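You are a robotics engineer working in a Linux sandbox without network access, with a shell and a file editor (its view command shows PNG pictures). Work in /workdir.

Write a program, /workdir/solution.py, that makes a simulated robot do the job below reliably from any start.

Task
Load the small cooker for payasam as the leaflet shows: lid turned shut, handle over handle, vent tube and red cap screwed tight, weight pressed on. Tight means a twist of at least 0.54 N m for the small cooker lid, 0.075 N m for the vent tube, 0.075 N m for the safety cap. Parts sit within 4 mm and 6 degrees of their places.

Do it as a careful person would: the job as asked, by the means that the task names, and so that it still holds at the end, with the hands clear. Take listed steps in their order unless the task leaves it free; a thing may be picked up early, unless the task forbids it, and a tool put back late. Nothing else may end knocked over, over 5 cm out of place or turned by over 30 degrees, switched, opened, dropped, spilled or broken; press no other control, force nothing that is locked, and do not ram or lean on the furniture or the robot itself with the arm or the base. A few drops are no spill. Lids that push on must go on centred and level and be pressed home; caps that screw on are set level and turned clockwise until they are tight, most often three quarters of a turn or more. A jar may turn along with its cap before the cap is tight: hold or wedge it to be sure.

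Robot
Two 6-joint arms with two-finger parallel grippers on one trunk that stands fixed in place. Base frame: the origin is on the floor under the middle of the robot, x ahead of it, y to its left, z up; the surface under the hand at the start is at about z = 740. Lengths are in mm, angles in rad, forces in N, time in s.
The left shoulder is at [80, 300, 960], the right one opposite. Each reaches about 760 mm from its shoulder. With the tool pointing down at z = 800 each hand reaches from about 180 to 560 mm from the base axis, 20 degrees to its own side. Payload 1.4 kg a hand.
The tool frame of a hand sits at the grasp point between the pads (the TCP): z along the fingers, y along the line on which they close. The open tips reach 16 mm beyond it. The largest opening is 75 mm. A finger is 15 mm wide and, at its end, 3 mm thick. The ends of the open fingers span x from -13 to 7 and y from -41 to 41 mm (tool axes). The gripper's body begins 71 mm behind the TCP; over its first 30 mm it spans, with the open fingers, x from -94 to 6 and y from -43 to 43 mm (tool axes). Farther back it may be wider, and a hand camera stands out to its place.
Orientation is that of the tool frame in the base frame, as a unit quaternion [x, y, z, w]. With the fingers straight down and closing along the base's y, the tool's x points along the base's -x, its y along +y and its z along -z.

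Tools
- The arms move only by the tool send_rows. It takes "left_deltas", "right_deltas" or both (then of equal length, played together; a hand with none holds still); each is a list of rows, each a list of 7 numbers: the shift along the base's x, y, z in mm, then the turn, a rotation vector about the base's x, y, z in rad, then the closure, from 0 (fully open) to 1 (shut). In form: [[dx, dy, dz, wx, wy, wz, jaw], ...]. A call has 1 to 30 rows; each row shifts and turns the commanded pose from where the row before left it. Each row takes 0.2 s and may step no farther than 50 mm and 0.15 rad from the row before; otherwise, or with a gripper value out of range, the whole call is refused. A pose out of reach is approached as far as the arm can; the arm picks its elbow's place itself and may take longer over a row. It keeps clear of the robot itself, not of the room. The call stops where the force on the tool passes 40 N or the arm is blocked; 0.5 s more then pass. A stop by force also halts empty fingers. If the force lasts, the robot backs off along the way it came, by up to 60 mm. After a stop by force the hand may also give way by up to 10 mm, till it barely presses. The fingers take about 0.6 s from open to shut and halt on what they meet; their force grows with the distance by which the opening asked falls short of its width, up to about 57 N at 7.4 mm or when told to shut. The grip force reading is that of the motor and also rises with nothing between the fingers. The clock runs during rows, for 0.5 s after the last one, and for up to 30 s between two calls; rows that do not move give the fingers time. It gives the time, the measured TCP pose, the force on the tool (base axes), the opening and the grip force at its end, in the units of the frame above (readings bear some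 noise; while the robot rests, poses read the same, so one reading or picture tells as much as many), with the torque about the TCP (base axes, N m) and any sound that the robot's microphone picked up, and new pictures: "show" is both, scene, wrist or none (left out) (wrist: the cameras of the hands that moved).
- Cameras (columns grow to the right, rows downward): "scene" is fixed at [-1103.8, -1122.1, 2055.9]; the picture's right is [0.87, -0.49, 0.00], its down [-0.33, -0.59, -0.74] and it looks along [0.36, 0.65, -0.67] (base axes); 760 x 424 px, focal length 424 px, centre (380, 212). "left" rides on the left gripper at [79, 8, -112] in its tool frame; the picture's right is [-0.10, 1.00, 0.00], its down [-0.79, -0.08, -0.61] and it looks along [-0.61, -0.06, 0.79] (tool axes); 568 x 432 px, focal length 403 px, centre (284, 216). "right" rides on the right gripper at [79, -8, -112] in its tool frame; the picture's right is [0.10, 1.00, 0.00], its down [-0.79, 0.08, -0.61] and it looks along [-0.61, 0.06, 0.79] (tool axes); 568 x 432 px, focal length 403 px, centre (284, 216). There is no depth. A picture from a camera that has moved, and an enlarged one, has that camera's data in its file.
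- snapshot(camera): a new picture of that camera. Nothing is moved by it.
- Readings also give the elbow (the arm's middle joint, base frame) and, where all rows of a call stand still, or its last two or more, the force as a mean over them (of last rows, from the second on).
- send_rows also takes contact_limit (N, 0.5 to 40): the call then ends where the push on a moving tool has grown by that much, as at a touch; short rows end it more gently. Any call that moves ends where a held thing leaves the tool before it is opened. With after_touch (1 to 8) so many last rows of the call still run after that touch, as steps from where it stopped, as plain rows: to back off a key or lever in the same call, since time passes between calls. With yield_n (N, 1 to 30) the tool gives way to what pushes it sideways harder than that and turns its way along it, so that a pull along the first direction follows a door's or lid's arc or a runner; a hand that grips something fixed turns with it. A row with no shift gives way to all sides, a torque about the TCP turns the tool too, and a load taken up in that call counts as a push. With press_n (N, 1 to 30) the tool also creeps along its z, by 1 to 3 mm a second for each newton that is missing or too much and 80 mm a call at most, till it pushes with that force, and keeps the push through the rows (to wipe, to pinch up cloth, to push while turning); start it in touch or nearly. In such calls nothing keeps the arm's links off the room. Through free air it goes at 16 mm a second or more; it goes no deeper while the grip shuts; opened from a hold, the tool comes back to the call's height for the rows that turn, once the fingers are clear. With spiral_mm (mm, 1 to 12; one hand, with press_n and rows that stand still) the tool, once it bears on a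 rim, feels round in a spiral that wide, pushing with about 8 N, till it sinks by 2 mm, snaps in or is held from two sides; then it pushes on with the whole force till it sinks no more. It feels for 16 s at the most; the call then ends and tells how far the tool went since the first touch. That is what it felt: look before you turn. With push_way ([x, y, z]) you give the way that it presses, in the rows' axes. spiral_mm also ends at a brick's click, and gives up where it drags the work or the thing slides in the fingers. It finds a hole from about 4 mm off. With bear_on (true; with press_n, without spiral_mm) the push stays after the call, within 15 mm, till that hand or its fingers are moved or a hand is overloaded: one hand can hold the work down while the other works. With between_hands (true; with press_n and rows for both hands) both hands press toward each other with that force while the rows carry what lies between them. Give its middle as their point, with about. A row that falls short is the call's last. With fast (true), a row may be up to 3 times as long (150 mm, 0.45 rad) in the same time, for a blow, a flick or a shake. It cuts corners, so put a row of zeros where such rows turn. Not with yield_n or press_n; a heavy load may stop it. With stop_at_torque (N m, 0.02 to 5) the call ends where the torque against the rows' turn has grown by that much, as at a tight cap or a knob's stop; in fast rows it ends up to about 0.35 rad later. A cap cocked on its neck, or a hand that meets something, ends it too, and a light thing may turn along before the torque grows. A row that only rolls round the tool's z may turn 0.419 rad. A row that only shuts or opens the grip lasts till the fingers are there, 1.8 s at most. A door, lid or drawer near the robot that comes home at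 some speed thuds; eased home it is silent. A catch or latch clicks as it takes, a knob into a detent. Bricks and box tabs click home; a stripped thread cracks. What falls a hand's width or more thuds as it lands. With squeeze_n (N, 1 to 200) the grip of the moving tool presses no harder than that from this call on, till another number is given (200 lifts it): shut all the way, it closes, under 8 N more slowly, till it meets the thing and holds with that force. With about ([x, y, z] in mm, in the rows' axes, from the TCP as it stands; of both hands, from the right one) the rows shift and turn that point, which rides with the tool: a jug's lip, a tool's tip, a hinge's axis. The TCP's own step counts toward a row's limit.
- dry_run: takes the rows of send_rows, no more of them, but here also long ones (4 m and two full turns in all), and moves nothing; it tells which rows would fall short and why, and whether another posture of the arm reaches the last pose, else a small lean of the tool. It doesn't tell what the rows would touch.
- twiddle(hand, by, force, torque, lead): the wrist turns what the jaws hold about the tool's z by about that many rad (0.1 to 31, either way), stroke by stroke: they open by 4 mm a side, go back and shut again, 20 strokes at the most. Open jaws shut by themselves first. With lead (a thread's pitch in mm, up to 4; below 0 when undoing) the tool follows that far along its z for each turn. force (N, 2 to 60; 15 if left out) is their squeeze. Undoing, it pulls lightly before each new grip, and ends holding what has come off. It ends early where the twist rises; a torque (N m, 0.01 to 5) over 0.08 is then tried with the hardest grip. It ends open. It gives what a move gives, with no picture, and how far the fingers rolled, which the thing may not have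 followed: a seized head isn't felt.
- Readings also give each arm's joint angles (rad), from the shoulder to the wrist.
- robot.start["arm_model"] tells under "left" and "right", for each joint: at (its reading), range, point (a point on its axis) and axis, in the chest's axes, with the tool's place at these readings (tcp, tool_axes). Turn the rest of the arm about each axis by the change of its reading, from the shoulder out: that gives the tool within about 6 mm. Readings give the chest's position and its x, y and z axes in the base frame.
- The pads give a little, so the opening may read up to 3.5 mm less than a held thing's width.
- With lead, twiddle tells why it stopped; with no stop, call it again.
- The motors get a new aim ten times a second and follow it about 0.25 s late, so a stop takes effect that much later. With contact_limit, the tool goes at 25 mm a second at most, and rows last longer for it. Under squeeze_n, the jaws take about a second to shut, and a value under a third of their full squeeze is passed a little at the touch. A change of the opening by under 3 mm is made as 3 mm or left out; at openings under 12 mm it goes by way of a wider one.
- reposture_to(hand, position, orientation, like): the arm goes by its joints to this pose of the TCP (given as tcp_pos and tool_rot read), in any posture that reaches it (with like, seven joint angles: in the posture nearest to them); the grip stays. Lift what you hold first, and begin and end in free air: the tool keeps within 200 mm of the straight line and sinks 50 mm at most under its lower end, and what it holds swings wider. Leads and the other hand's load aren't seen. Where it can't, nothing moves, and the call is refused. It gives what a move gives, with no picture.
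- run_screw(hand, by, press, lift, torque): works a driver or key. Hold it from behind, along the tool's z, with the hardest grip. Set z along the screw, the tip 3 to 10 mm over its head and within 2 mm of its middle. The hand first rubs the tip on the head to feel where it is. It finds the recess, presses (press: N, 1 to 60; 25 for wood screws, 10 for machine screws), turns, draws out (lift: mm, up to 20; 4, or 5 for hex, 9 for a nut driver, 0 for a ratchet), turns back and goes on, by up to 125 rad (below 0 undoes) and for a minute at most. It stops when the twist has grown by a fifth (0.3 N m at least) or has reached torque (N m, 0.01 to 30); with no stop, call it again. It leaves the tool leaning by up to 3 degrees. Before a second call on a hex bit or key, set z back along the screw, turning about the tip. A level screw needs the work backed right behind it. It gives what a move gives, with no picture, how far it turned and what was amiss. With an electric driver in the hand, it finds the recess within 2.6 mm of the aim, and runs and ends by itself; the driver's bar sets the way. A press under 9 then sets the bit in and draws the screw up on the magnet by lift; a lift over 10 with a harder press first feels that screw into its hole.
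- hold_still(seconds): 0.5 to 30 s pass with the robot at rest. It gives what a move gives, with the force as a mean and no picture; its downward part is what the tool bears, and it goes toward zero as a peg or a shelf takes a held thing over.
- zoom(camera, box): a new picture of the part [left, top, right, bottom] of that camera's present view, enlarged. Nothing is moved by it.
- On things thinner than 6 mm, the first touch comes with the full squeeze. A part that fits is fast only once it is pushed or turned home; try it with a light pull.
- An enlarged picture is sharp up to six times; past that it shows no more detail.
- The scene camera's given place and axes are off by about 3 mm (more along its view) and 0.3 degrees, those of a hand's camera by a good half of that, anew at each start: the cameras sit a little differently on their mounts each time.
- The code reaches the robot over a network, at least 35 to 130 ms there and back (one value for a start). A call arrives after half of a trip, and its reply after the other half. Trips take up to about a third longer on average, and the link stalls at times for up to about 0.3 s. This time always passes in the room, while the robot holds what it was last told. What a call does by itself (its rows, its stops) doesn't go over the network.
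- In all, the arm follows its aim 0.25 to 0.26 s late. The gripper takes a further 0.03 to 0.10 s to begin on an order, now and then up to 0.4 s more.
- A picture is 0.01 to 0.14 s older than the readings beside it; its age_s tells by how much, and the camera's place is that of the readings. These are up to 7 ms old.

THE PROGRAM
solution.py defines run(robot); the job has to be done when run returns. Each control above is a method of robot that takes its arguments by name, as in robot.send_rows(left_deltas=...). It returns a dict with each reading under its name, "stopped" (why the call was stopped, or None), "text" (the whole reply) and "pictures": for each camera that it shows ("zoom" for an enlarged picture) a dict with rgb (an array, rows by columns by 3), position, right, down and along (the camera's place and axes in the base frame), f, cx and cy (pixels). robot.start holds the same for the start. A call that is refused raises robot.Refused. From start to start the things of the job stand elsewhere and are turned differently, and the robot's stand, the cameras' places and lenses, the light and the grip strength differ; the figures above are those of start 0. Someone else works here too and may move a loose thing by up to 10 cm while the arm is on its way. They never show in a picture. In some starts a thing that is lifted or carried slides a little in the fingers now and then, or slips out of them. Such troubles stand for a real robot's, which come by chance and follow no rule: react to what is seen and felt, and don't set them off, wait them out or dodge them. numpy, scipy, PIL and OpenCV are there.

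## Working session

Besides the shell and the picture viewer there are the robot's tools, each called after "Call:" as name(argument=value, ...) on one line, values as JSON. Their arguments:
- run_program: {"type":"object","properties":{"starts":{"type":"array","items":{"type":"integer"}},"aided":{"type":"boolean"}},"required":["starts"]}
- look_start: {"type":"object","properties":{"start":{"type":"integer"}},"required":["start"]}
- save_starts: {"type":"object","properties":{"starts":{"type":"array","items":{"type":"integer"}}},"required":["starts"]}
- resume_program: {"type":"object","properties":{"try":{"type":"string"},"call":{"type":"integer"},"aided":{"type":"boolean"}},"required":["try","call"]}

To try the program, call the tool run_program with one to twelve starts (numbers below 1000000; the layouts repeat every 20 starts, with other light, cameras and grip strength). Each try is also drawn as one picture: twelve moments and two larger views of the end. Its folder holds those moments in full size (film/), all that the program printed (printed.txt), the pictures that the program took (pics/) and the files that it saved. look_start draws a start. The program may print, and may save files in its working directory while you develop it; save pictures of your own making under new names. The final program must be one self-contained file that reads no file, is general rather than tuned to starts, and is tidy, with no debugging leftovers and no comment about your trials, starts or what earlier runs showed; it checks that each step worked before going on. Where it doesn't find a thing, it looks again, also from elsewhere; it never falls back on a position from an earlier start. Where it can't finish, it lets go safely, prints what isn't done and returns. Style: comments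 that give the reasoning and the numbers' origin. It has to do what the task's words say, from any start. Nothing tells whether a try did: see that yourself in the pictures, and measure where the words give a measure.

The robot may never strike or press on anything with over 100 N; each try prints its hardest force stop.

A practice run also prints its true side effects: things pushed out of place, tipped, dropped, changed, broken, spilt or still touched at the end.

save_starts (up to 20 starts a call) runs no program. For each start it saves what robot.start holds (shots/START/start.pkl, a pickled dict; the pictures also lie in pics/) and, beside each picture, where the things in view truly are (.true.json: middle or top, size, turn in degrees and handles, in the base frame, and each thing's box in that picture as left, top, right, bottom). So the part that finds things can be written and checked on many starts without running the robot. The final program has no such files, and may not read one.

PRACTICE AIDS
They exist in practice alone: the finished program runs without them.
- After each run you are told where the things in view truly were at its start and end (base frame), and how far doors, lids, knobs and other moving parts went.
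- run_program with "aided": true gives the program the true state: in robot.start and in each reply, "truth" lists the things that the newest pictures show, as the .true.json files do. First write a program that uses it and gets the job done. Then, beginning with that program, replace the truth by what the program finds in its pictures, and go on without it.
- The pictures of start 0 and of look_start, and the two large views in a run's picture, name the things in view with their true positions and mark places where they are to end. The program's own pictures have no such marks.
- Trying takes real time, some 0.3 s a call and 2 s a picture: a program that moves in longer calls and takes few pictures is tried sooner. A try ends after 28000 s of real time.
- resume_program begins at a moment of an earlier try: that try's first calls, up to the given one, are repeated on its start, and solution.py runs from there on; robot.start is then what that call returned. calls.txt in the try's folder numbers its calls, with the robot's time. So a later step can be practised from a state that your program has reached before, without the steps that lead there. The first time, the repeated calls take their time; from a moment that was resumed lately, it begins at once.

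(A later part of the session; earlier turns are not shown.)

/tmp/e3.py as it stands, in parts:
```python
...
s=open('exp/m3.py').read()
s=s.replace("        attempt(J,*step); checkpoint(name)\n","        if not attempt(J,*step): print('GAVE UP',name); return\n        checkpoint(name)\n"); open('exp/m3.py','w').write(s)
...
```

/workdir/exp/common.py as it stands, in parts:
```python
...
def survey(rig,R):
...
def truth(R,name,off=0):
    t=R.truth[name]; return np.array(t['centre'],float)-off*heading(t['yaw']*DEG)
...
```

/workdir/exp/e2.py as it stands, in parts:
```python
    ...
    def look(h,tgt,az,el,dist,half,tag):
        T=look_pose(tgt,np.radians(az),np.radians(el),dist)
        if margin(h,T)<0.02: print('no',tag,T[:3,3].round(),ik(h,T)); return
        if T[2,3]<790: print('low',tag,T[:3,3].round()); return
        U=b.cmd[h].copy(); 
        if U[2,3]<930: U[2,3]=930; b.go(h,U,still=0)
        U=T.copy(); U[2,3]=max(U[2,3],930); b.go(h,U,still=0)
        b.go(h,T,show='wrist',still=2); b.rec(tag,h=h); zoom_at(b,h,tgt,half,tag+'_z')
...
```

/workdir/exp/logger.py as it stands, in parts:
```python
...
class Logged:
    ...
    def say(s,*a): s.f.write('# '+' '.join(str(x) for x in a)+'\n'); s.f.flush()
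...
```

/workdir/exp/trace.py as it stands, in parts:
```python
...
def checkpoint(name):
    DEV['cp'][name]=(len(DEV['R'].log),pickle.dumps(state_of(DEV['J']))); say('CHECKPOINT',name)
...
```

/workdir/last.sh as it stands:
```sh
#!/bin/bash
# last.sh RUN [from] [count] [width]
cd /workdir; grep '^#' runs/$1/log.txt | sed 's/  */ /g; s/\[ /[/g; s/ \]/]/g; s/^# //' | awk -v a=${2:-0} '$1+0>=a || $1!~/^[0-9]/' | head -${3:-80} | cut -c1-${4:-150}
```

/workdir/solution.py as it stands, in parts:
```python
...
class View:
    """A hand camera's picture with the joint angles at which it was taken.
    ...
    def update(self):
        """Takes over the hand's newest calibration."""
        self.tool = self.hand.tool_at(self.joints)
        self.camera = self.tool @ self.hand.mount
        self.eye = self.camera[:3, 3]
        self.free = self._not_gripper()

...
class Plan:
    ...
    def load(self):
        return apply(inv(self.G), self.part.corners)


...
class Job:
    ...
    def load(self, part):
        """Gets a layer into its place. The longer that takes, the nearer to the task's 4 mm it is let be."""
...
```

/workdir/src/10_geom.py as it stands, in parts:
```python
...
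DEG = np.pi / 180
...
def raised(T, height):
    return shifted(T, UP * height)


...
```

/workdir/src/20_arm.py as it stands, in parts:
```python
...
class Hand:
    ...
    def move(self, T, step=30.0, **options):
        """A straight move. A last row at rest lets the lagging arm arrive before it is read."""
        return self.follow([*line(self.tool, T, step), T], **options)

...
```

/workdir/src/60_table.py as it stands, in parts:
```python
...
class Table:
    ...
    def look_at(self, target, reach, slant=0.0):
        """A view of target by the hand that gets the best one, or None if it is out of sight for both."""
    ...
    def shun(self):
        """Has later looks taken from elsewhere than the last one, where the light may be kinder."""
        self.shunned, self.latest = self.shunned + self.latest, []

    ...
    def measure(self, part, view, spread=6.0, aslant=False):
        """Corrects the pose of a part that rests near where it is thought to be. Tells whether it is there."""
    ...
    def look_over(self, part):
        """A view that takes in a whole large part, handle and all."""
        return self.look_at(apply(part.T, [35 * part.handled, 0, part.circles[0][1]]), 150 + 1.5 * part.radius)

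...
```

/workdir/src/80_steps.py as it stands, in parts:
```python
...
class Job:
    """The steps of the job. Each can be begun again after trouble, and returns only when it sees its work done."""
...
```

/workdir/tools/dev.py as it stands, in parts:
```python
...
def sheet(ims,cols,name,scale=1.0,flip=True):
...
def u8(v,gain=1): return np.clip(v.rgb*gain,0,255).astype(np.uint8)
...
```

```bash
cd /workdir && cat src/45_space.py; sed -n 95,215p src/20_arm.py
```

```text
# ---------------------------------------------------------------- the room that things and hands take

class Ring:
    """A solid of revolution about z between two radii and two heights."""

    def __init__(self, inner, outer, bottom, top, x=0.0):
        self.inner, self.outer, self.bottom, self.top = inner or -outer, outer, bottom, top
        self.foot = np.array([x, 0.0, 0.0])

    def beyond(self, p):
        radius = norm((p - self.foot)[..., :2])
        return np.stack([np.maximum(self.inner - radius, radius - self.outer),
                         np.maximum(self.bottom - p[..., 2], p[..., 2] - self.top)], -1)

    def corners(self):
        return np.concatenate([ring(self.outer, z, 20)[:, 0] + self.foot for z in (self.bottom, self.top)])


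class Box:
    def __init__(self, xs, ys, zs):
        self.low, self.high = np.array([xs, ys, zs], float).T

    def beyond(self, p):
        return np.maximum(self.low - p, p - self.high)

    def corners(self):
        return np.stack(grid_of(*(np.linspace(a, b, int((b - a) / 25) + 2) for a, b in zip(self.low, self.high))), 1)


def distance(solids, T, points):
    """Signed distance of points from solids that stand at the pose T."""
    local = apply(inv(T), points)
    return np.min([norm(np.maximum(d, 0)) + np.minimum(d.max(-1), 0) for d in (s.beyond(local) for s in solids)], 0)


def hand_balls(opening):
    """The hand as balls (x, y, z, radius) in the tool frame.

    A finger is a wedge from its tip to the gripper's body; its faces are sampled without a radius.
    The fingers' heel lies 15 mm ahead of the body (measured by touch); its radius allows for one degree
    of error in the tool's tilt. The rest follows the task's figures and the other hand's pictures.
    """
    balls = [(-94, y, -56, 2) for y in np.linspace(-41, 41, 6)]
    for z, back, front in [(16.4, -3, 5), (13, -8, 6.5)] + [(z, z - 22, 6.5) for z in range(9, -72, -8)]:
        for x in np.linspace(back, front, int((front - back) / 14) + 2):
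            for y in opening / 2 + np.array([0, max(3, 4.7 - 0.3 * z)]):
                balls += [(x, y, z, 0), (x, -y, z, 0)]
    for x, y, z in zip(*grid_of(np.linspace(-91, 3, 7), np.linspace(-40, 40, 6), (-74, -86, -98))):
        if x in (-91, 3) or abs(y) == 40 or z == -74:
            balls.append((x, y, z, 3))
    return np.array(balls + [(-44, 0, -130, 45), (82, 0, -120, 28), (45, 0, -130, 18), (10, 0, -130, 18)])


class Thing:
    """A part with the room it takes. Its frame has the origin in the middle of its underside."""

    def __init__(self, name, solids, T=None):
        self.name, self.solids, self.T = name, solids, T
        self.corners = np.concatenate([solid.corners() for solid in solids])

    @property
    def place(self):
        return self.T[:3, 3]

    @property
    def yaw(self):
        return bearing(self.T[:3, 0])


ROOMY = 30.0  # more clearance than this is not worth telling apart
# The table, and the robot's own platform, trunk and shoulders as dry_run outlines them.
PLATFORM = 165.0
ROBOT = Thing("robot", [Box((-100, PLATFORM), (-478, 478), (700, 873)), Box((-100, 80), (-100, 100), (700, 1600))], at())
FIXTURES = [Thing("table", [Box((0, 1200), (-1200, 1200), (640, TABLE))], at()), ROBOT,
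            *(Thing("shoulder", [Ring(0, 52, -110, 50)], pose(p=point)) for point in SHOULDER.values())]
# Where a hand waits. Pointing straight down at this height, its wrist would be at its stop.
PARKED = {side: pose(Ry(-15 * DEG) @ DOWN, (300, y, 1010)) for side, y in (("left", 400), ("right", -430))}


def arm_balls(hand, q):
    elbow, pitch, wrist = links(hand.side, q)
    return np.stack([wrist] + [pitch + (elbow - pitch) * share for share in (0, 0.25, 0.5, 0.75, 1)], -2)


def clearance(hand, poses, things, opening=None, load=None):
    """For each tool pose the least distance of arm, hand and load from the things.

    load holds the points of a carried thing in the tool frame.
    """
    balls = hand_balls(hand.width if opening is None else opening)
    if load is not None:
        balls = np.vstack([balls, np.pad(load, ((0, 0), (0, 1)))])
    flat = poses.reshape(-1, 4, 4)
    q = hand.joints_for(flat)
    points = np.concatenate([apply(flat, balls[:, :3]), arm_balls(hand, q)], 1)
    radii = np.concatenate([balls[:, 3], np.full(6, 45.0)])
    # Going by its own readings, the robot lets the camera come no nearer to its body than 22 mm (as dry_run tells).
    least = np.minimum(distance(ROBOT.solids, ROBOT.T, (forward(hand.side, q) @ at(82, 0, -120))[:, :3, 3]) - 25, ROOMY)
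    low, high = (points - radii[:, None]).min(1) - ROOMY, (points + radii[:, None]).max(1) + ROOMY
    for thing in things + FIXTURES:
        corners = apply(thing.T, thing.corners)
        near = ((low < corners.max(0)) & (high > corners.min(0))).all(1)
        if near.any():
            least[near] = np.minimum(least[near], (distance(thing.solids, thing.T, points[near]) - radii).min(1))
    return least.reshape(poses.shape[:-2])


def arm_things(hand):
    """An arm where it is now, as obstacles for the other."""
    places = np.vstack([arm_balls(hand, hand.joints), apply(hand.tool, [[-5, 0, -25], [-44, 0, -90], [70, 0, -120]])])
    return [Thing("arm", [Ring(0, 55, -55, 55)], pose(hand.tool[:3, :3], place)) for place in places]


def hidden_by(things):
    """A test of which points of a shape lie behind the things."""
    def hidden(view, points):
        sight, blocked = unit(view.eye - points), np.zeros(len(points), bool)
        for thing in things:
            # Each line of sight is tried over the stretch where it is at the thing's height.
            heights = apply(thing.T, thing.corners)[:, 2]
            low, high = (np.maximum((z - points[:, 2]) / np.maximum(sight[:, 2], 0.1), 4) for z in (heights.min(), heights.max()))
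            ray = points + sight * np.linspace(low, high, 60)[..., None]
            blocked |= distance(thing.solids, thing.T, ray).min(0) < 0.5
        return blocked
    return hidden


def merit(hand, ways, things, need, ample=10.0, **grip):
    """How good each of the ways (a stack of pose sequences) is: 1 for ample room and reach, -inf if it fails."""
    margin = hand.margin(ways).min(-1)
    room = np.full(margin.shape, -np.inf)
    reached = margin > 0.04
    if reached.any():
        room[reached] = clearance(hand, ways[reached], things, **grip).min(-1)
    good = 0.4 * np.minimum(margin / 0.25, 1) + 0.6 * np.minimum((room - need) / (ample - need), 1)
    return np.where(room >= need, good, -np.inf)


def by_joints(hand, A, B):
    a, b = hand.joints_for(A), hand.joints_for(B)
    n = int(np.abs(b - a).max() / 0.07) + 1
    return hand.tool_at(a + (b - a) * np.arange(1, n + 1)[:, None] / n)


def lifted(hand, T, z):
    """T raised to the height z and drawn in toward the shoulder as far as the reach demands."""
    inward = unit((SHOULDER[hand.side] - T[:3, 3]) * [1, 1, 0])
    options = shifted(raised(T, max(0, z - T[2, 3])), inward * np.arange(0, 300, 15)[:, None])
    reached = hand.margin(options) > 0.06
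    return options[reached.argmax()] if reached.any() else T


def route(hand, goal, things, load=None, upright=None):
    """Legs of a free way from the present pose to goal.

    upright is a direction in the tool frame that has to keep pointing up. Long ways lead over the
    cooker's height where they can, since things may have been moved since they were seen.
    """
    start, things = hand.tool, things + arm_things(hand.rig.other(hand))
    ends = np.array([start, goal])
    at_ends = clearance(hand, ends, things, load=load).min() - 1, hand.margin(ends).min() - 0.01

    def fits(leg, need, margin):
        return (hand.margin(leg).min() > margin and clearance(hand, leg, things, load=load).min() >= need
                and (upright is None or angle_between(leg[:, :3, :3] @ upright, UP).max() < 25 * DEG))

    def aside(T):
        """T stepped aside to where there is most room to rise, as from under the cooker's flange."""
        options = shifted(T, 35 * heading(np.arange(8) * np.pi / 4))
        room = np.min([clearance(hand, raised(options, height), things, load=load) for height in range(0, 121, 30)], 0)
        return options[np.where(hand.margin(options) > 0.04, room, -np.inf).argmax()]

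    def detours():
        if norm(gap(start, goal)[0]) < 130:
            yield []
        for z in (915, 960, 1010):
            up, over = lifted(hand, start, z), lifted(hand, goal, z)
            yield from ([up, over], [raised(start, 25), up, over, raised(goal, 25)], [up], [over])
        yield []
        for out, back in (aside(start), goal), (start, aside(goal)), (aside(start), aside(goal)):
            yield from ([out, lifted(hand, out, z), lifted(hand, back, z), back] for z in (915, 960, 1010))
        yield from ([lifted(hand, start, z), PARKED[hand.side], lifted(hand, goal, z)] for z in (915, 1010, 0))

    for wanted in np.minimum([(22, 0.05), (22, 0.01), (4, 0.01)], at_ends):  # room in mm, and margin of the joints
        for stops in detours():
            legs = []
            for A, B in zip([start] + stops, stops + [goal]):
                legs.append(next((leg for leg in (line(A, B, 25.0, 0.08), by_joints(hand, A, B)) if fits(leg, *wanted)), None))
                if legs[-1] is None:
                    break
            else:
                return legs
    raise Trouble(f"no free way for the {hand.side} hand")

    @property
    def tool(self):
        return self.tool_at(self.joints)

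    def tool_at(self, q):
        return self.stand @ forward(self.side, q + self.offsets + sag(q))

    def correct_height(self, error):
        """Takes note that the tool is that much lower than reckoned. In all that is never over 7 mm."""
        change = np.clip(self.drift - error, -7, 7) - self.drift
        self.drift, self.stand = self.drift + change, raised(self.stand, change)

    def joints_for(self, T):
        q = inverse(self.side, inv(self.stand) @ T) - self.offsets
        return q - sag(q)

    def margin(self, T):
        """Least distance (rad) of a joint from its stop at the pose T; negative if out of reach.

        A nearly straight elbow is as bad as a stop, so 125 mm of reach in hand count as one radian.
        """
        q = self.joints_for(T)
        in_hand = (UPPER_ARM + FOREARM) * (1 - np.cos((q[..., 2] - ELBOW_ZERO) / 2))
        return np.minimum(np.minimum(q - Q_MIN, Q_MAX - q).min(-1), in_hand / 125)

    def within_reach(self, way):
        """The poses of a way up to the first that is out of reach."""
        return way[np.minimum.accumulate(self.margin(way)) > 0]

    def rows(self, path):
        """Rows that lead from the present readings through the true poses of path.

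        They add to the robot's last aim, so each call makes up for what friction left over from the one before.
        """
        rows, last = [], self.read_pose
        for q in map(self.joints_for, path):
            if q[2] < 0:
                raise Trouble(f"the {self.side} hand would have to go beyond its reach")
            for step in line(last, forward(self.side, q), 48.0, 0.145):
                rows.append([*np.concatenate(gap(last, step)).tolist(), self.jaw])
                last = step
        return rows

    def send(self, rows, **options):
        """Plays rows; gives the reason why they were cut short, or None."""
        for k in range(0, len(rows), 30):
            reply = self.rig.call("send_rows", **{self.side + "_deltas": rows[k:k + 30]}, **options)
            if reply["stopped"] or "out of reach" in reply["text"]:
                return reply["stopped"] or "out of reach"
        return None

    def rest(self, rows=1):
        return [[0.0] * 6 + [self.jaw]] * rows

    def follow(self, path, **options):
        return self.send(self.rows(path), **options)

    def move(self, T, step=30.0, **options):
        """A straight move. A last row at rest lets the lagging arm arrive before it is read."""
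        return self.follow([*line(self.tool, T, step), T], **options)

    def settle(self, T, within=0.6, tries=3):
        """Friction leaves the arm a millimetre or two off its aim: nudge it until it reads right."""
        for _ in range(tries):
            d, w = gap(self.tool, T)
            if norm(d) < within and norm(w) < within * DEG:
                break
            self.move(T)
        return norm(gap(self.tool, T)[0])

    def sink(self, depth):
        """Lowers the aim by depth, whatever is in the way, and gives how far the tool has followed."""
        before, count = self.tool[2, 3], int(abs(depth) / 2) + 1
        self.send([[0, 0, -depth / count, 0, 0, 0, self.jaw]] * count + self.rest())
        return before - self.tool[2, 3]

    def slide(self, way, **options):
        """Shifts the aim by a short way. Correcting that by the readings would wind the soft arm up, and it would overshoot."""
        self.send(self.rest(3) + [[*(way / 6).tolist(), 0, 0, 0, self.jaw]] * 6 + self.rest(2), **options)

    def open_to(self, width):
        self.jaw = float(np.clip(1 - width / FULL_OPENING, 0, 1))
        self.send(self.rest())

    def grip(self, force=200):
        self.jaw = 1.0
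        self.send(self.rest(3), squeeze_n=force)
        return self.width

    def look(self):
        """A picture after a row at rest, so that the arm has stopped creeping and the readings go with it."""
        self.send(self.rest(), show="wrist")
        self.whole = self.rig.reply["pictures"][self.side]
        return View(self, self.whole)

    def zoom(self, centre, radius):
        """An enlarged view of a ball in space; six times is as far as the detail goes."""
        local = apply(inv(self.tool @ self.mount), centre)
        whole = self.whole
        rows, columns = whole["rgb"].shape[:2]
        half = np.clip(whole["f"] * radius / local[2], rows / 12, rows / 2) * np.array([columns / rows, 1])
        middle = np.clip(whole["f"] * local[:2] / local[2] + [whole["cx"], whole["cy"]], half, [columns, rows] - half)
        box = [int(round(v)) for v in (*(middle - half), *(middle + half))]
        return View(self, self.rig.robot.zoom(camera=self.side, box=box)["pictures"]["zoom"])


class Rig:
    """The robot with its newest readings."""

    def __init__(self, robot):
        self.robot, self.reply = robot, robot.start
        self.left, self.right = Hand(self, "left"), Hand(self, "right")
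        self.hands = (self.left, self.right)

    def call(self, control, **arguments):
        self.reply = getattr(self.robot, control)(**arguments)
        return self.reply

    def other(self, hand):
        return self.right if hand is self.left else self.left
```

```bash
cd /workdir && python3 - <<'E'
import cv2,numpy as np
def c(run,n,x,y,r,w=460):
    im=cv2.imread(f'runs/{run}/pics/{n}.png'); im=cv2.copyMakeBorder(im,200,200,200,200,0)
    return cv2.resize(im[200+y-r:200+y+r,200+x-r:200+x+r],(w,w),interpolation=cv2.INTER_CUBIC)
a=[c('086_start271','120_right',310,150,110),c('086_start271','125_right',260,60,160),c('086_start293','165_left',90,50,90)]
cv2.imwrite('pics/a.png',np.hstack(a))
E
ls runs/086_start271/pics | grep -v png | head -3; cat runs/086_start271/pics/120_right.json; sed -n 1,94p src/20_arm.py | grep -v '^$' | head -60; cat mk.sh; ls exp tools
```

```text
000_left.json
000_right.json
000_scene.json
{"position": [330.9, -88.7, 1151.3], "right": [0.9214, 0.3794, 0.085], "down": [0.3499, -0.9046, 0.2433], "along": [0.1692, -0.1945, -0.9662], "f": 402.7, "cx": 284.0, "cy": 216.0, "age_s": 0.041}# ---------------------------------------------------------------- the arms
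# Link lengths and joint ranges as robot.start["arm_model"] gives them. The six angles are
# counted alike for both arms: yaw, shoulder, elbow, wrist pitch, wrist swing, roll.
SHOULDER = {"left": np.array([60.0, 300.0, 960.0]), "right": np.array([60.0, -300.0, 960.0])}
UPPER_ARM, FOREARM, WRIST, ELBOW_ZERO = 264.0, 252.3, 73.9, 0.240
WRIST_IN_TOOL = np.array([-44.0, 0.0, -166.4])
Q_MIN = np.array([-2.58, -1.535, 0.035, -1.535, -1.535, -2.059])
Q_MAX = np.array([2.58, 2.059, 3.054, 1.535, 1.535, 2.059])
FULL_OPENING = 75.0
def links(side, q):
    """Places of the elbow, the wrist's pitch joint and the wrist's centre."""
    yaw, shoulder, elbow, wrist = np.moveaxis(q[..., :4, None], -2, 0)
    out = heading(yaw[..., 0])
    points = [SHOULDER[side] + 20 * out]
    for length, lean in (UPPER_ARM, shoulder), (FOREARM, shoulder + elbow - ELBOW_ZERO), (WRIST, shoulder + elbow + wrist):
        points.append(points[-1] + length * (np.sin(lean) * out + np.cos(lean) * UP))
    return points[1:]
def forward(side, q):
    """Tool pose at the joint angles q."""
    R = Rz(q[..., 0]) @ Ry(q[..., 1:4].sum(-1) - np.pi) @ Rx(q[..., 4]) @ Rz(q[..., 5]) @ DOWN
    return pose(R, links(side, q)[2] - R @ WRIST_IN_TOOL)
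def inverse(side, T):
    """Joint angles for a tool pose. Beyond the reach the elbow angle comes out negative."""
    wrist = T[..., :3, :3] @ WRIST_IN_TOOL + T[..., :3, 3] - SHOULDER[side]
    yaw = bearing(wrist)
    M = Rz(-yaw) @ T[..., :3, :3]
    side_swing = np.arcsin(np.clip(M[..., 1, 2], -1, 1))
    pitch = np.arctan2(-M[..., 0, 2], -M[..., 2, 2])
    roll = bearing((Rx(-side_swing) @ Ry(-pitch) @ M @ DOWN)[..., 0])
    out = norm(wrist[..., :2]) + WRIST * np.sin(pitch) - 20
    up = wrist[..., 2] + WRIST * np.cos(pitch)
    cosine = (out ** 2 + up ** 2 - UPPER_ARM ** 2 - FOREARM ** 2) / (2 * UPPER_ARM * FOREARM)
    bend = np.arccos(np.clip(cosine, -1, 1))
    shoulder = np.arctan2(out, up) - np.arctan2(FOREARM * np.sin(bend), UPPER_ARM + FOREARM * np.cos(bend))
    elbow = bend + ELBOW_ZERO
    return np.stack([yaw, shoulder, np.where(cosine < 0.99, elbow, -cosine),
                     pitch + np.pi - shoulder - elbow, side_swing, roll], -1)
def sag(q):
    """How far shoulder and wrist give under the arm's own weight (fitted to camera poses)."""
    give, pitch = np.zeros_like(q), np.sin(q[..., 1:4].sum(-1))
    reach = UPPER_ARM * np.sin(q[..., 1]) + FOREARM * np.sin(q[..., 1] + q[..., 2] - ELBOW_ZERO) + WRIST * pitch
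    give[..., 1], give[..., 3], give[..., 4] = 0.67 * reach / 400, 0.84 * pitch, -0.76 * np.sin(q[..., 4])
    return give * DEG
def camera_mount(side):
    """The hand camera's nominal pose in the tool frame (from the task's figures)."""
    s = 1 if side == "left" else -1
    u, _, v = np.linalg.svd([[-0.097 * s, -0.7872, -0.609], [0.9953, -0.077 * s, -0.0595 * s],
                             [0, -0.6118, 0.791]])
    return pose(u @ v, [79, 8 * s, -112.3])
class Hand:
    """One arm. Its callers deal in true poses; the errors of the readings are undone here."""
    def __init__(self, rig, side):
        self.rig, self.side = rig, side
        self.offsets = np.zeros(6)   # true joint angles less those read
        self.stand = np.eye(4)       # how the whole arm is tilted and shifted against its readings
        self.drift = 0.0             # the share of that in height which was found after the calibration
        self.mount = camera_mount(side)
        self.jaw = 0.0
        self.whole = None            # the newest picture that is not enlarged
    def read(self, name):
#!/bin/bash
cd /workdir; cat src/*.py exp/logger.py exp/trace.py "$@" > solution.py; python3 -m py_compile solution.py
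exp:
base0.py
body.py
common.py
curve.py
d1.py
e1.py
e10.py
e11.py
e12.py
e13.py
e14.py
e15.py
e16.py
e17.py
e2.py
e3.py
e4.py
e5.py
e6.py
e7.py
e8.py
e9.py
force.py
inlook.py
land.py
lidg.py
logger.py
m1.py
m2.py
m3.py
m4.py
m5.py
m6.py
miss.py
off.py
peekstub.py
probe233.py
probe250.py
probe279.py
selfc.py
state.py
state216.py
trace.py
truths.py
yaw.py

tools:
atcalls.py
audit.py
ba.py
ba2.py
cal2.py
cal3.py
cal4.py
cal5.py
cal6.py
cal7.py
callof.py
cp.py
dev.py
dims.py
ed.py
errm.py
errm2.py
errm3.py
fits.py
full.py
gridset.py
hits.py
inner.py
inpot.py
lay.py
lids.py
mc.py
meas.py
mem.py
moved.py
offl.py
pics.py
plans.py
plans2.py
plot.py
radial.py
replay.py
rs.py
rz.py
sfm.py
sheet.py
smalleval.py
smallreg.py
smallset.py
stages.py
stud.py
surv.py
tr.py
traycal.py
vis.py
```

View /workdir/pics/a.png

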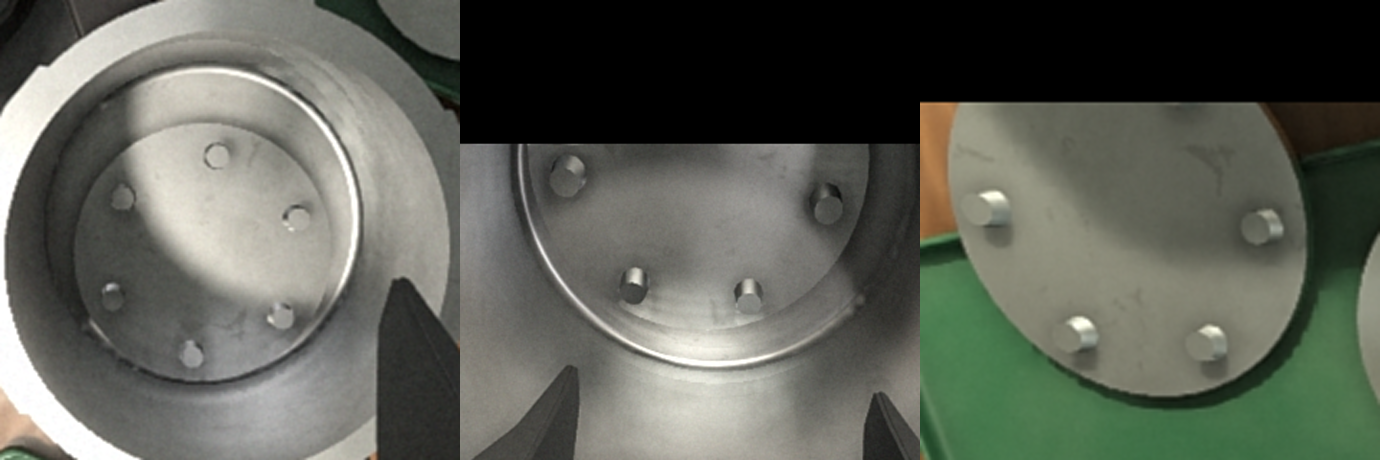

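```bash
cd /workdir && cat exp/logger.py | cut -c1-220; echo ----; cat exp/trace.py | cut -c1-200 | head -30; echo ----; cut -c1-200 exp/state.py; echo ---; cat exp/m3.py | cut -c1-200; echo ---; cat tools/offl.py | cut -c1-200; echo ---; cat tools/ed.py; cat tools/cp.py | cut -c1-200
```

```text
import pickle, time as _time
class Logged:
    """dev only: records every call"""
    def __init__(s, robot):
        s._r=robot; s.start=robot.start; s.Refused=robot.Refused; s.log=[]; s.f=open('log.txt','w'); s.truth={}
        s.note_truth(robot.start)
    def note_truth(s,r):
        for t in r.get('truth') or []: s.truth[t['name']]=t
    def __getattr__(s,n):
        def call(**kw):
            r=getattr(s._r,n)(**kw); s.note_truth(r)
            s.log.append((n,kw,r))
            extra=[l for l in r['text'].split('\n') if not l.startswith(('left_','right_','chest','time','left joints','right joints')) and 'its own' not in l]
            h='left' if 'left_deltas' in kw or kw.get('hand')=='left' else 'right'
            if n not in('zoom','snapshot'):
                s.f.write(f"{len(s.log)} t{r.get('time')} {n} {h} {({k:(len(v) if k.endswith('deltas') else v) for k,v in kw.items()})} p{r.get(h+'_tcp_pos')} F{r.get(h+'_contact_force')} M{r.get(h+'_ft_torque')} w{r.get
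            else: s.f.write(f"{len(s.log)} {n} {kw}\n")
            s.f.flush(); return r
        return call
    def say(s,*a): s.f.write('# '+' '.join(str(x) for x in a)+'\n'); s.f.flush()
    def save(s,extra=None): pickle.dump((s.start,s.log,extra),open('log.pkl','wb'))
np.set_printoptions(suppress=True,precision=2,linewidth=200)
----


import traceback, inspect as _inspect
TN={'cooker':'small cooker','grid':'cooker grid','dal pan':'dal pan','jaggery pan':'jaggery pan','pan cover':'pan cover','gasket':'rubber gasket','lid':'small cooker lid','vent tube':'vent tube','red 
DEV={}
def tplace(name):
    t=DEV['R'].truth.get(TN[name])
    if t is None: return None
    c=np.array(t['centre'],float)
    return c-{'cooker':42.7,'lid':48}.get(name,0)*heading(t['yaw']*DEG)-UP*(t['size'][2]/2 if name not in('vent tube','red cap','weight') else 0)
def say(*a): DEV['R'].say(len(DEV['R'].log),*a)
def tell(name,rel=True):
    p=tplace(name)
    if p is None: return ''
    t=DEV['R'].truth[TN[name]]; c=tplace('cooker')
    return f"TRUE{p-(c if rel and name!='cooker' else 0)} y{t['yaw']:.0f} t{t['tilt']}"
def wrapf(owner,name,after):
    f=owner[name] if isinstance(owner,dict) else getattr(owner,name)
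    def g(*a,**k):
        r=f(*a,**k); after(r,*a,**k); return r
    if isinstance(owner,dict): owner[name]=g
    else: setattr(owner,name,g)
def who(shape):
    return next((p.name for p in DEV['J'].table.parts if shape in(p.shape,p.slim)),{'holes':'grid'}.get(shape.__qualname__.split('.')[0],shape.__name__))
def after_fit(r,shape,views,guess,*a,**k):
    caller=_inspect.stack()[2].function
    k=2
    while caller in('g','<lambda>','<genexpr>','fit_part','fit_turned','<dictcomp>','<listcomp>'): k+=1; caller=_inspect.stack()[k].function
    if caller in('find_large','calibrate_mount','find_small') or r.support<.3 and 'covered' in str(shape): return
    n=who(shape); e=''
----
STATE=b'\x80\x04\x95\x92\x0c\x00\x00\x00\x00\x00\x00}\x94(\x8c\x03cal\x94]\x94((\x8c\x16numpy._core.multiarray\x94\x8c\x0c_reconstruct\x94\x93\x94\x8c\x05numpy\x94\x8c\x07ndarray\x94\x93\x94K\x00\x85\
---

wrapf(Hand,'sink',lambda r,h,d:say(' sink',d,round(r,1),h.force))
wrapf(Job,'see_lid',lambda r,s:say('see_lid',r,f'apart{wrap(s.lid.yaw-s.cooker.yaw)/DEG:.1f}',tell('lid'),tell('cooker')))
wrapf(Job,'squeeze_handles',lambda r,s,l:say('squeeze',l,r))
wrapf(Job,'twist',lambda r,s,h,p,a:say('twist',p.name,round(a/DEG),'M',r,tell(p.name)))
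wrapf(Job,'on_post',lambda r,s,p,v:say('on_post',p.name,r,tell(p.name),tell('cooker')))
@traced
def run(R):
    J=begin(R)
    steps=[(p.name,J.load,p) for p in J.layers]+[('lid',J.close_lid),('vent tube',J.screw_on,J.vent),('red cap',J.screw_on,J.cap),('weight',J.press_on,J.weight)]
    for name,*step in steps:
        if name in [p.name for p in J.table.loaded] or name in globals().get('SKIP',()): continue
        if not attempt(J,*step): print('GAVE UP',name); return
        checkpoint(name)
        if name==globals().get('UNTIL'): break
    J.table.park(*J.rig.hands)
wrapf(Job,'see_handles',lambda r,s,h:say('see_handles',f'lid{s.lid.yaw/DEG:.1f} apart{s.apart/DEG:.1f}',tell('lid'),tell('cooker')))
---
import sys; sys.path.insert(0,'/workdir/tools')
from dev import *
exec(open('/workdir/exp/truths.py').read(),globals())
TN={'cooker':'small cooker','grid':'cooker grid','dal pan':'dal pan','jaggery pan':'jaggery pan','pan cover':'pan cover','gasket':'rubber gasket','lid':'small cooker lid','vent tube':'vent tube','red 
def tpose(t):
    c=np.array(t['centre'],float); y=t['yaw']*DEG
    if t['tilt']>45: return pose(Rz(y)@Ry(np.pi/2),c)@at(0,0,-t['size'][2]/2)
    return pose(Rz(y),c-{'small cooker':42.7,'small cooker lid':48}.get(t['name'],0)*heading(y)-UP*t['size'][2]/2)
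def offjob(n):
    st=pickle.load(open(f'/workdir/shots/{n}/start.pkl','rb')); J=Job(FakeRobot(st)); t=J.table
    d={x['name']:x for x in LAYOUTS[n]}
    for p in t.parts:
        if TN[p.name] in d: p.T=tpose(d[TN[p.name]])
    tr=sorted([x for x in LAYOUTS[n] if x['name']=='green tray'],key=lambda x:-x['centre'][1])
    t.trays=np.array([[*x['centre'][:2],x['yaw']*DEG+np.pi/2] for x in tr])
    t.furniture=[Thing("tray", TRAY_SOLIDS, pose(Rz(yaw), (x, y, TABLE))) for x, y, yaw in t.trays]
    x0=t.trays[1][0]-185; t.top=np.array([[x0,t.trays[1][1]-250],[x0+700,t.trays[1][1]-250],[x0+700,t.trays[0][1]+250],[x0,t.trays[0][1]+250]])
    if 'cooker leaflet' in d:
        l=d['cooker leaflet']; t.leaflet=Thing('leaflet',[Box((0,60),(-210,210),(0,328))],pose(Rz(l['yaw']*DEG+np.pi/2),[*l['centre'][:2],740])@at(-96)@pose(Ry(36*DEG)))
    return J
---
def sub(f,a,b):
    f='/workdir/'+f; s=open(f).read(); assert s.count(a)==1,(f,a,s.count(a)); open(f,'w').write(s.replace(a,b))
def between(f,a,b,new):
    f='/workdir/'+f; s=open(f).read(); i=s.index(a); j=s.index(b,i) if b else len(s); open(f,'w').write(s[:i]+new+s[j:])
# cp.py RUN NAME -> exp/state.py ; prints the call to resume from (relative to that run's own start)
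import sys,pickle
st,log,ex=pickle.load(open(f'/workdir/runs/{sys.argv[1]}/log.pkl','rb'))
n,s=ex['cp'][sys.argv[2]]; open('/workdir/exp/state.py','w').write('STATE='+repr(s)+'\n'); print(n)
```

```bash
cd /workdir && grep -E "^def |^[A-Z]" src/10_geom.py | cut -c1-140; sed -n 1,25p src/10_geom.py; cat tools/callof.py; awk '$1>=84 && $1<=100' runs/086_start271/calls.txt | tr '\n' ';'; echo; awk '$1>=105 && $1<=135' runs/086_start293/calls.txt | tr '\n' ';'
```

```text
The wrists are off by degrees from what they read, so both arms are first calibrated on the trays' outlines.
Every part is found by fitting its shape to the edges in a hand camera's picture. It is measured again just
Lengths are in mm, angles in rad unless degrees are named, and poses are 4 x 4 matrices in the base frame.
DEG = np.pi / 180
UP = np.array([0.0, 0.0, 1.0])
DOWN = np.diag([-1.0, 1.0, -1.0])  # fingers down, closing along y, camera toward the robot
TABLE = 740.0                      # given by the task
TRAY_FLOOR = 744.0
def rot(vector):
def rotvec(R):
def axis_turn(axis, a):
def Rx(a):
def Ry(a):
def Rz(a):
def pose(R=np.eye(3), p=(0, 0, 0)):
def at(x=0.0, y=0.0, z=0.0):
def apply(T, points):
def shifted(T, by):
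def raised(T, height):
def turned(T, vector, about):
def norm(v):
def unit(v):
def wrap(a):
def heading(a):
def bearing(v):
def angle_between(a, b):
def swing(a, b):
def gap(A, B):
def line(A, B, step=30.0, turn=0.1):
def grid_of(*ranges):
"""Loads the small cooker for payasam in the leaflet's order: grid, dal pan, jaggery pan, pan cover, gasket,
lid (turned shut, handle over handle), vent tube and red cap (screwed tight), weight (pressed on).

The wrists are off by degrees from what they read, so both arms are first calibrated on the trays' outlines.
Every part is found by fitting its shape to the edges in a hand camera's picture. It is measured again just
before it is gripped, in the fingers and in its place, each time from a posture near the one in which the hand
will act, so that the arm's remaining error cancels. A step that does not come off raises Trouble; the robot
then lets go, looks again and begins that step anew.

Lengths are in mm, angles in rad unless degrees are named, and poses are 4 x 4 matrices in the base frame.
"""
from copy import copy
from functools import lru_cache

import cv2
import numpy as np
from numpy.linalg import inv
from scipy.optimize import least_squares
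from scipy.spatial import cKDTree
from scipy.spatial.transform import Rotation

DEG = np.pi / 180
UP = np.array([0.0, 0.0, 1.0])
DOWN = np.diag([-1.0, 1.0, -1.0])  # fingers down, closing along y, camera toward the robot
TABLE = 740.0                      # given by the task
# callof.py RUN pic... -> the calls that took those pictures (by aligning short calls with picture numbers)
import sys,glob,os,numpy as np
def mapping(run):
    L=[l.split() for l in open(f'/workdir/runs/{run}/calls.txt')]; t=np.array([0]+[float(l[1]) for l in L]); name=['']+[l[3] for l in L]
    P=sorted((int(os.path.basename(f).split('_')[0]),'zoom' in f) for f in glob.glob(f'/workdir/runs/{run}/pics/*.png') if not os.path.basename(f).startswith('000'))
    N=120; cost=np.zeros(N); back=[]
    for p,z in P:
        best=np.array([min(range(o+1),key=lambda k:cost[k]+0.05*(o-k)**2) for o in range(N)]); back.append(best)
        own=np.array([9 if not 0<p-o<len(t) or (name[p-o]=='zoom')!=z else 0 if z or 0.6<t[p-o]-t[p-o-1]<1.0 else 1 for o in range(N)])
        cost=cost[best]+0.05*(np.arange(N)-best)**2+own
    o=int(cost.argmin()); m={}
    for (p,z),b in zip(P[::-1],back[::-1]): m[p]=p-o; o=b[o]
    return m
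if __name__=='__main__':
    m=mapping(sys.argv[1]); print(sys.argv[1],[(p,int(m[int(p)])) for p in sys.argv[2:]])
84 203.4 s send_rows;85 204.8 s send_rows;86 206.9 s send_rows;87 207.8 s send_rows;88 214.8 s send_rows;89 217.0 s send_rows;90 217.8 s send_rows;91 221.2 s send_rows;92 222.3 s send_rows;93 228.0 s send_rows;94 228.9 s send_rows;95 234.0 s send_rows;96 234.8 s send_rows;97 236.5 s send_rows;98 243.2 s send_rows;99 245.8 s send_rows;100 246.7 s send_rows;
105 253.8 s send_rows;106 254.6 s send_rows;107 261.6 s send_rows;108 262.8 s send_rows;109 269.5 s send_rows;110 270.3 s send_rows;111 271.1 s send_rows;112 272.8 s send_rows;113 273.8 s send_rows;114 274.8 s send_rows;115 276.6 s send_rows;116 278.1 s send_rows;117 279.3 s send_rows;118 280.7 s send_rows;119 282.7 s send_rows;120 283.5 s send_rows;121 288.1 s send_rows;122 289.1 s send_rows;123 294.5 s send_rows;124 295.3 s send_rows;125 297.3 s send_rows;126 298.1 s send_rows;127 303.9 s send_rows;128 304.8 s send_rows;129 307.7 s send_rows;130 308.5 s send_rows;131 311.4 s send_rows;132 312.2 s send_rows;133 318.8 s send_rows;134 320.6 s send_rows;135 321.5 s send_rows;
```

```bash
cd /workdir && python3 tools/callof.py 086_start271 113 120 125; python3 tools/callof.py 086_start293 147 154; sed -n '31,$p' exp/trace.py | cut -c1-260; sed -n 1,60p tools/dev.py | cut -c1-200
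```

```text
086_start271 [('113', 90), ('120', 96), ('125', 100)]
086_start293 [('147', 120), ('154', 126)]
    if n in TN and tplace(n) is not None:
        p=next(p for p in DEV['J'].table.parts if p.name==n); e=f"err{(apply(r.T,UP*p.height/2) if p.small else r.place)-tplace(n)}"
    say(' fit',caller,n,views[0].hand.side[0],f's{r.support:.2f} n{r.count} d{r.place-guess[:3,3]} tilt{angle_between(r.T[:3,2],UP)/DEG:.1f}',e)
    DEV['fits'].append((len(DEV['R'].log),n,r.T,guess,views[0].camera,r.support))
wrapf(globals(),'fit',after_fit)
wrapf(globals(),'fit_holes',lambda r,v,g,*a:after_fit(r,holes,[v],g))
def holes(): pass
wrapf(globals(),'find_small',lambda r,part,*a:say(' small',part.name,*((f's{r.support:.2f} n{r.count} tilt{angle_between(r.T[:3,2],UP)/DEG:.0f}','err',None if tplace(part.name) is None else apply(r.T,UP*part.height/2)-tplace(part.name)) if r else ())))
wrapf(globals(),'find_large',lambda r,part,*a:say(' large',part.name,r and f's{r.support:.2f} err{None if tplace(part.name) is None else r.place-tplace(part.name)}'))
wrapf(globals(),'calibrate',lambda r,*a:say('calib',round(r[1],2)))
wrapf(globals(),'lower',lambda r,h,*a:say(' lower',round(r,1),h.force))
wrapf(Hand,'grip',lambda r,h,*a:say(' grip',r,h.force))
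wrapf(Handler,'plan',lambda r,s,part,*a,**k:say('plan',part.name,r and f'{r.hand.side} {r.good:.2f} pick{r.pick[:3,3].round()} z{r.pick[:3,2]} place{r.place[:3,3].round()} z{r.place[:3,2]} w{r.grasp.width}'))
wrapf(Job,'inspect',lambda r,s,part,*a:say('inspect',part.name,r,*((part.place-s.cooker.place,tell(part.name)) if r else ())))
_Tinit=Trouble.__init__
def _ti(s,*a): _Tinit(s,*a); say('TROUBLE',*a)
Trouble.__init__=_ti
_Jinit=Job.__init__
def _ji(s,robot): _Jinit(s,robot); DEV['J']=s
Job.__init__=_ji
def state_of(J):
    t=J.table
    return dict(cal=[(h.offsets,h.stand,h.mount,h.drift,h.jaw) for h in J.rig.hands],T=[p.T for p in t.parts],loaded=[p.name for p in t.loaded],trays=t.trays,top=t.top,
        leaflet=t.leaflet and (t.leaflet.solids[0].low,t.leaflet.solids[0].high,t.leaflet.T))
def checkpoint(name):
    DEV['cp'][name]=(len(DEV['R'].log),pickle.dumps(state_of(DEV['J']))); say('CHECKPOINT',name)
def begin(R):
    J=Job(R); t=J.table
    if 'STATE' not in globals():
        attempt(J,t.survey); checkpoint('survey'); return J
    s=pickle.loads(STATE)
    for h,c in zip(J.rig.hands,s['cal']): h.offsets,h.stand,h.mount,h.drift,h.jaw=c; h.look()
    for p,T in zip(t.parts,s['T']): p.T=T
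    t.loaded=[p for n in s['loaded'] for p in t.parts if p.name==n]; t.trays=s['trays']; t.top=s['top']
    t.furniture=[Thing("tray", TRAY_SOLIDS, pose(Rz(yaw), (x, y, TABLE))) for x, y, yaw in t.trays]
    if s['leaflet']: t.leaflet=Thing('leaflet',[Box(*np.array(s['leaflet'][:2]).T)],s['leaflet'][2])
    return J
def traced(main):
    def run(robot):
        R=DEV['R']=Logged(robot); DEV['fits']=[]; DEV['cp']={}
        try: main(R)
        except Exception as e:
            R.say('CRASH',traceback.format_exc().replace('\n','\n# ')); print('CRASH',repr(e)[:150])
        J=DEV['J']; R.save(dict(fits=DEV['fits'],cp=DEV['cp'],cal=[[h.offsets,h.stand,h.mount] for h in J.rig.hands]))
    return run
wrapf(Job,'nudge',lambda r,s,p,w,l:say('nudged',p.name,w[:2],f'lag{l:.1f}',tell(p.name)))
wrapf(Job,'rides',lambda r,s,p:say('see_tilt',r,f'a{angle_between(s.table.latest[0]-p.middle,UP)/DEG:.0f} est{angle_between(p.T[:3,2],UP)/DEG:.1f}',p.T[:2,2],p.place-s.cooker.place,tell(p.name)))
wrapf(Job,'take_out',lambda r,s,p:say('take_out',tell(p.part.name),tell('dal pan')))
import glob, pickle, sys, time
import numpy as np
np.set_printoptions(suppress=True,precision=2,linewidth=200)
for f in sorted(glob.glob('/workdir/src/*.py')): exec(compile(open(f).read(),f,'exec'),globals())
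class FakeRobot:
    def __init__(s,st): s.start=st
def sheet(ims,cols,name,scale=1.0,flip=True):
    h,w=ims[0].shape[:2]; rows=(len(ims)+cols-1)//cols
    W=np.zeros((h*rows,w*cols,3),np.uint8)
    for i,im in enumerate(ims):
        im=np.clip(im,0,255).astype(np.uint8)
        im=cv2.resize(im,(w,h)) if im.shape[:2]!=(h,w) else im
        W[(i//cols)*h:(i//cols+1)*h,(i%cols)*w:(i%cols+1)*w]=im[::-1,::-1] if flip else im
    if scale!=1: W=cv2.resize(W,None,fx=scale,fy=scale,interpolation=cv2.INTER_AREA)
    cv2.imwrite('/workdir/pics/'+name+'.png',W[...,::-1])
def dots(im,uv,col=(255,0,255),r=1):
    for u,v in np.reshape(uv,(-1,2)):
        if np.isfinite(u+v) and abs(u)<5000 and abs(v)<5000: cv2.circle(im,(int(round(u*16)),int(round(v*16))),int(r*16),col,-1,cv2.LINE_AA,4)
def u8(v,gain=1): return np.clip(v.rgb*gain,0,255).astype(np.uint8)
def draw(v,shape,T,im=None,col=(255,0,255),r=.8):
    im=u8(v) if im is None else im
    dots(im,v.project(seen_edges(shape,v,T,None)[0]),col,r); return im
```

```bash
cd /workdir && cat > exp/up1.py <<'E'

def dump(views,name):
    pickle.dump([dict(side=v.hand.side,joints=v.joints,opening=v.opening,pixels=v.pixels,whole={k:x for k,x in v.whole.items() if k!='rgb'},f=v.f,centre=v.centre,tool=v.tool,camera=v.camera,eye=v.eye,free=v.free.astype(np.uint8)) for v in views],open(name,'wb'))
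@traced
def run(R):
    J=Job(R); t=J.table; seen=[]
    for h in J.rig.hands: h.look(); h.move(raised(h.tool,20),10)
    ov=t.overview
    def overview():
        v=ov(); seen.extend(v); return v
    t.overview=overview; t.locate=lambda p:None
    t.survey()
    g=R.truth['cooker grid']; say(g); c=np.array(g['centre'],float)
    for reach,slant in (240,0),(240,0),(240,10),(283,0),(330,0),(200,20):
        v=t.look_at(c,reach,slant*DEG); t.shun()
        if v: seen.append(v)
    t.shunned=[]
    v=t.look_over(J.cooker); t.measure(J.cooker,v); seen.append(v)
    dump(seen,'views.pkl'); checkpoint('survey'); say(R.truth['cooker grid'])
E
./mk.sh exp/up1.py
```

```text
(no output)
```

Call:
resume_program(try="086_start271", call=96, aided=true)

```text
start 271: the program ran to its end; ended at 439 s after 80 calls; force stops 0; side effects: none; picture: runs/087_start271/film.png
truly, at the start (base frame, mm): small cooker middle [486.0, -133.0, 801.0], turned 180.0 degrees; cooker grid middle [586.0, 73.0, 753.0], turned 95.0 degrees; dal pan middle [416.0, -314.0, 762.0], turned -66.0 degrees; jaggery pan middle [556.0, -321.0, 762.0], turned 89.0 degrees; pan cover middle [426.0, 58.0, 757.0], turned 95.0 degrees; rubber gasket middle [478.0, -560.0, 749.0], turned 89.0 degrees; small cooker lid middle [487.0, 261.0, 769.0], turned -85.0 degrees; vent tube middle [689.0, -374.0, 750.0], turned -145.0 degrees; safety cap middle [480.0, -425.0, 751.0], turned 89.0 degrees; whistle weight middle [359.0, -506.0, 756.0], turned 13.0 degrees; green tray middle [479.0, -460.0, 746.0], turned -91.0 degrees; green tray middle [493.0, 205.0, 746.0], turned -85.0 degrees
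truly, at the end (base frame, mm): small cooker middle [343.0, -85.0, 801.0], turned 141.0 degrees; cooker grid middle [381.0, -124.0, 753.0], turned -11.0 degrees; dal pan middle [416.0, -314.0, 762.0], turned -66.0 degrees; jaggery pan middle [556.0, -321.0, 762.0], turned 89.0 degrees; pan cover middle [426.0, 58.0, 757.0], turned 95.0 degrees; rubber gasket middle [478.0, -560.0, 749.0], turned 89.0 degrees; small cooker lid middle [487.0, 261.0, 769.0], turned -85.0 degrees; vent tube middle [689.0, -374.0, 750.0], turned -145.0 degrees; safety cap middle [480.0, -425.0, 751.0], turned 89.0 degrees; whistle weight middle [359.0, -506.0, 756.0], turned 13.0 degrees; green tray middle [493.0, 205.0, 746.0], turned -85.0 degrees
```

Call:
resume_program(try="086_start293", call=126, aided=true)

```text
start 293: the program ran to its end; ended at 519 s after 83 calls; force stops 0; side effects: none; picture: runs/088_start293/film.png
truly, at the start (base frame, mm): small cooker middle [411.0, -81.0, 801.0], turned 177.0 degrees; cooker grid middle [461.0, 107.0, 753.0], turned 85.0 degrees; dal pan middle [310.0, -265.0, 762.0], turned 90.0 degrees; jaggery pan middle [460.0, -265.0, 762.0], turned 90.0 degrees; pan cover middle [302.0, 120.0, 757.0], turned 85.0 degrees; rubber gasket middle [400.0, -507.0, 749.0], turned 96.0 degrees; small cooker lid middle [398.0, 310.0, 769.0], turned -95.0 degrees; vent tube middle [508.0, -378.0, 754.0], turned 140.0 degrees; safety cap middle [304.0, -385.0, 751.0], turned 111.0 degrees; whistle weight middle [214.0, -351.0, 752.0], turned 118.0 degrees; green tray middle [393.0, 253.0, 746.0], turned -95.0 degrees; green tray middle [385.0, -405.0, 746.0], turned -90.0 degrees
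truly, at the end (base frame, mm): small cooker middle [305.0, -46.0, 801.0], turned 141.0 degrees; cooker grid middle [417.0, 50.0, 760.0], turned -139.0 degrees; dal pan middle [310.0, -265.0, 762.0], turned 90.0 degrees; jaggery pan middle [460.0, -265.0, 762.0], turned 90.0 degrees; pan cover middle [302.0, 120.0, 757.0], turned 85.0 degrees; rubber gasket middle [400.0, -507.0, 749.0], turned 96.0 degrees; small cooker lid middle [398.0, 310.0, 769.0], turned -95.0 degrees; vent tube middle [508.0, -378.0, 754.0], turned 140.0 degrees; safety cap middle [304.0, -385.0, 751.0], turned 111.0 degrees; whistle weight middle [214.0, -351.0, 752.0], turned 118.0 degrees; green tray middle [393.0, 254.0, 746.0], turned -95.0 degrees; cooker leaflet middle [707.0, 4.0, 873.0], turned -88.0 degrees; green tray middle [385.0, -405.0, 746.0], turned -90.0 degrees
```

```bash
cd /workdir && cat src/*.py > solution.py; ./last.sh 087_start271 0 60 330 | grep -E "grid|calib|CRASH"; ./last.sh 088_start293 0 60 330 | grep -E "grid|calib|CRASH"; cat > tools/upv.py <<'E'
import sys; sys.path.insert(0,'/workdir/tools')
from dev import *
class H:
    def __init__(s,side): s.side=side
def load_views(run):
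    out=[]
    for d in pickle.load(open(f'/workdir/runs/{run}/views.pkl','rb')):
        v=View.__new__(View); v.__dict__.update(d); v.free=v.free.astype(np.float32); v.hand=H(d['side']); out.append(v)
    return out
E
python3 - <<'E'
import sys; sys.path.insert(0,'/workdir/tools')
from upv import *
ims=[u8(v)[:340] for r in ('087_start271','088_start293') for v in load_views(r)[16:22]]
sheet(ims,4,'a',0.6,flip=False)
E
```

```text
42 calib 0.83
42 large grid None
55 {'name': 'cooker grid', 'centre': [381.0, -124.0, 753.0], 'size': [120.0, 120.0, 18.0], 'yaw': -11.0, 'tilt': 180, 'foot_top_z': [744.0, 762.0]}
80 {'name': 'cooker grid', 'centre': [381.0, -124.0, 753.0], 'size': [120.0, 120.0, 18.0], 'yaw': -11.0, 'tilt': 180, 'foot_top_z': [744.0, 762.0]}
42 calib 0.38
42 large grid None
55 {'name': 'cooker grid', 'centre': [417.0, 50.0, 760.0], 'size': [120.0, 120.0, 18.0], 'yaw': -139.0, 'tilt': 173, 'foot_top_z': [741.0, 780.0]}
83 {'name': 'cooker grid', 'centre': [417.0, 50.0, 760.0], 'size': [120.0, 120.0, 18.0], 'yaw': -139.0, 'tilt': 173, 'foot_top_z': [741.0, 780.0]}
```

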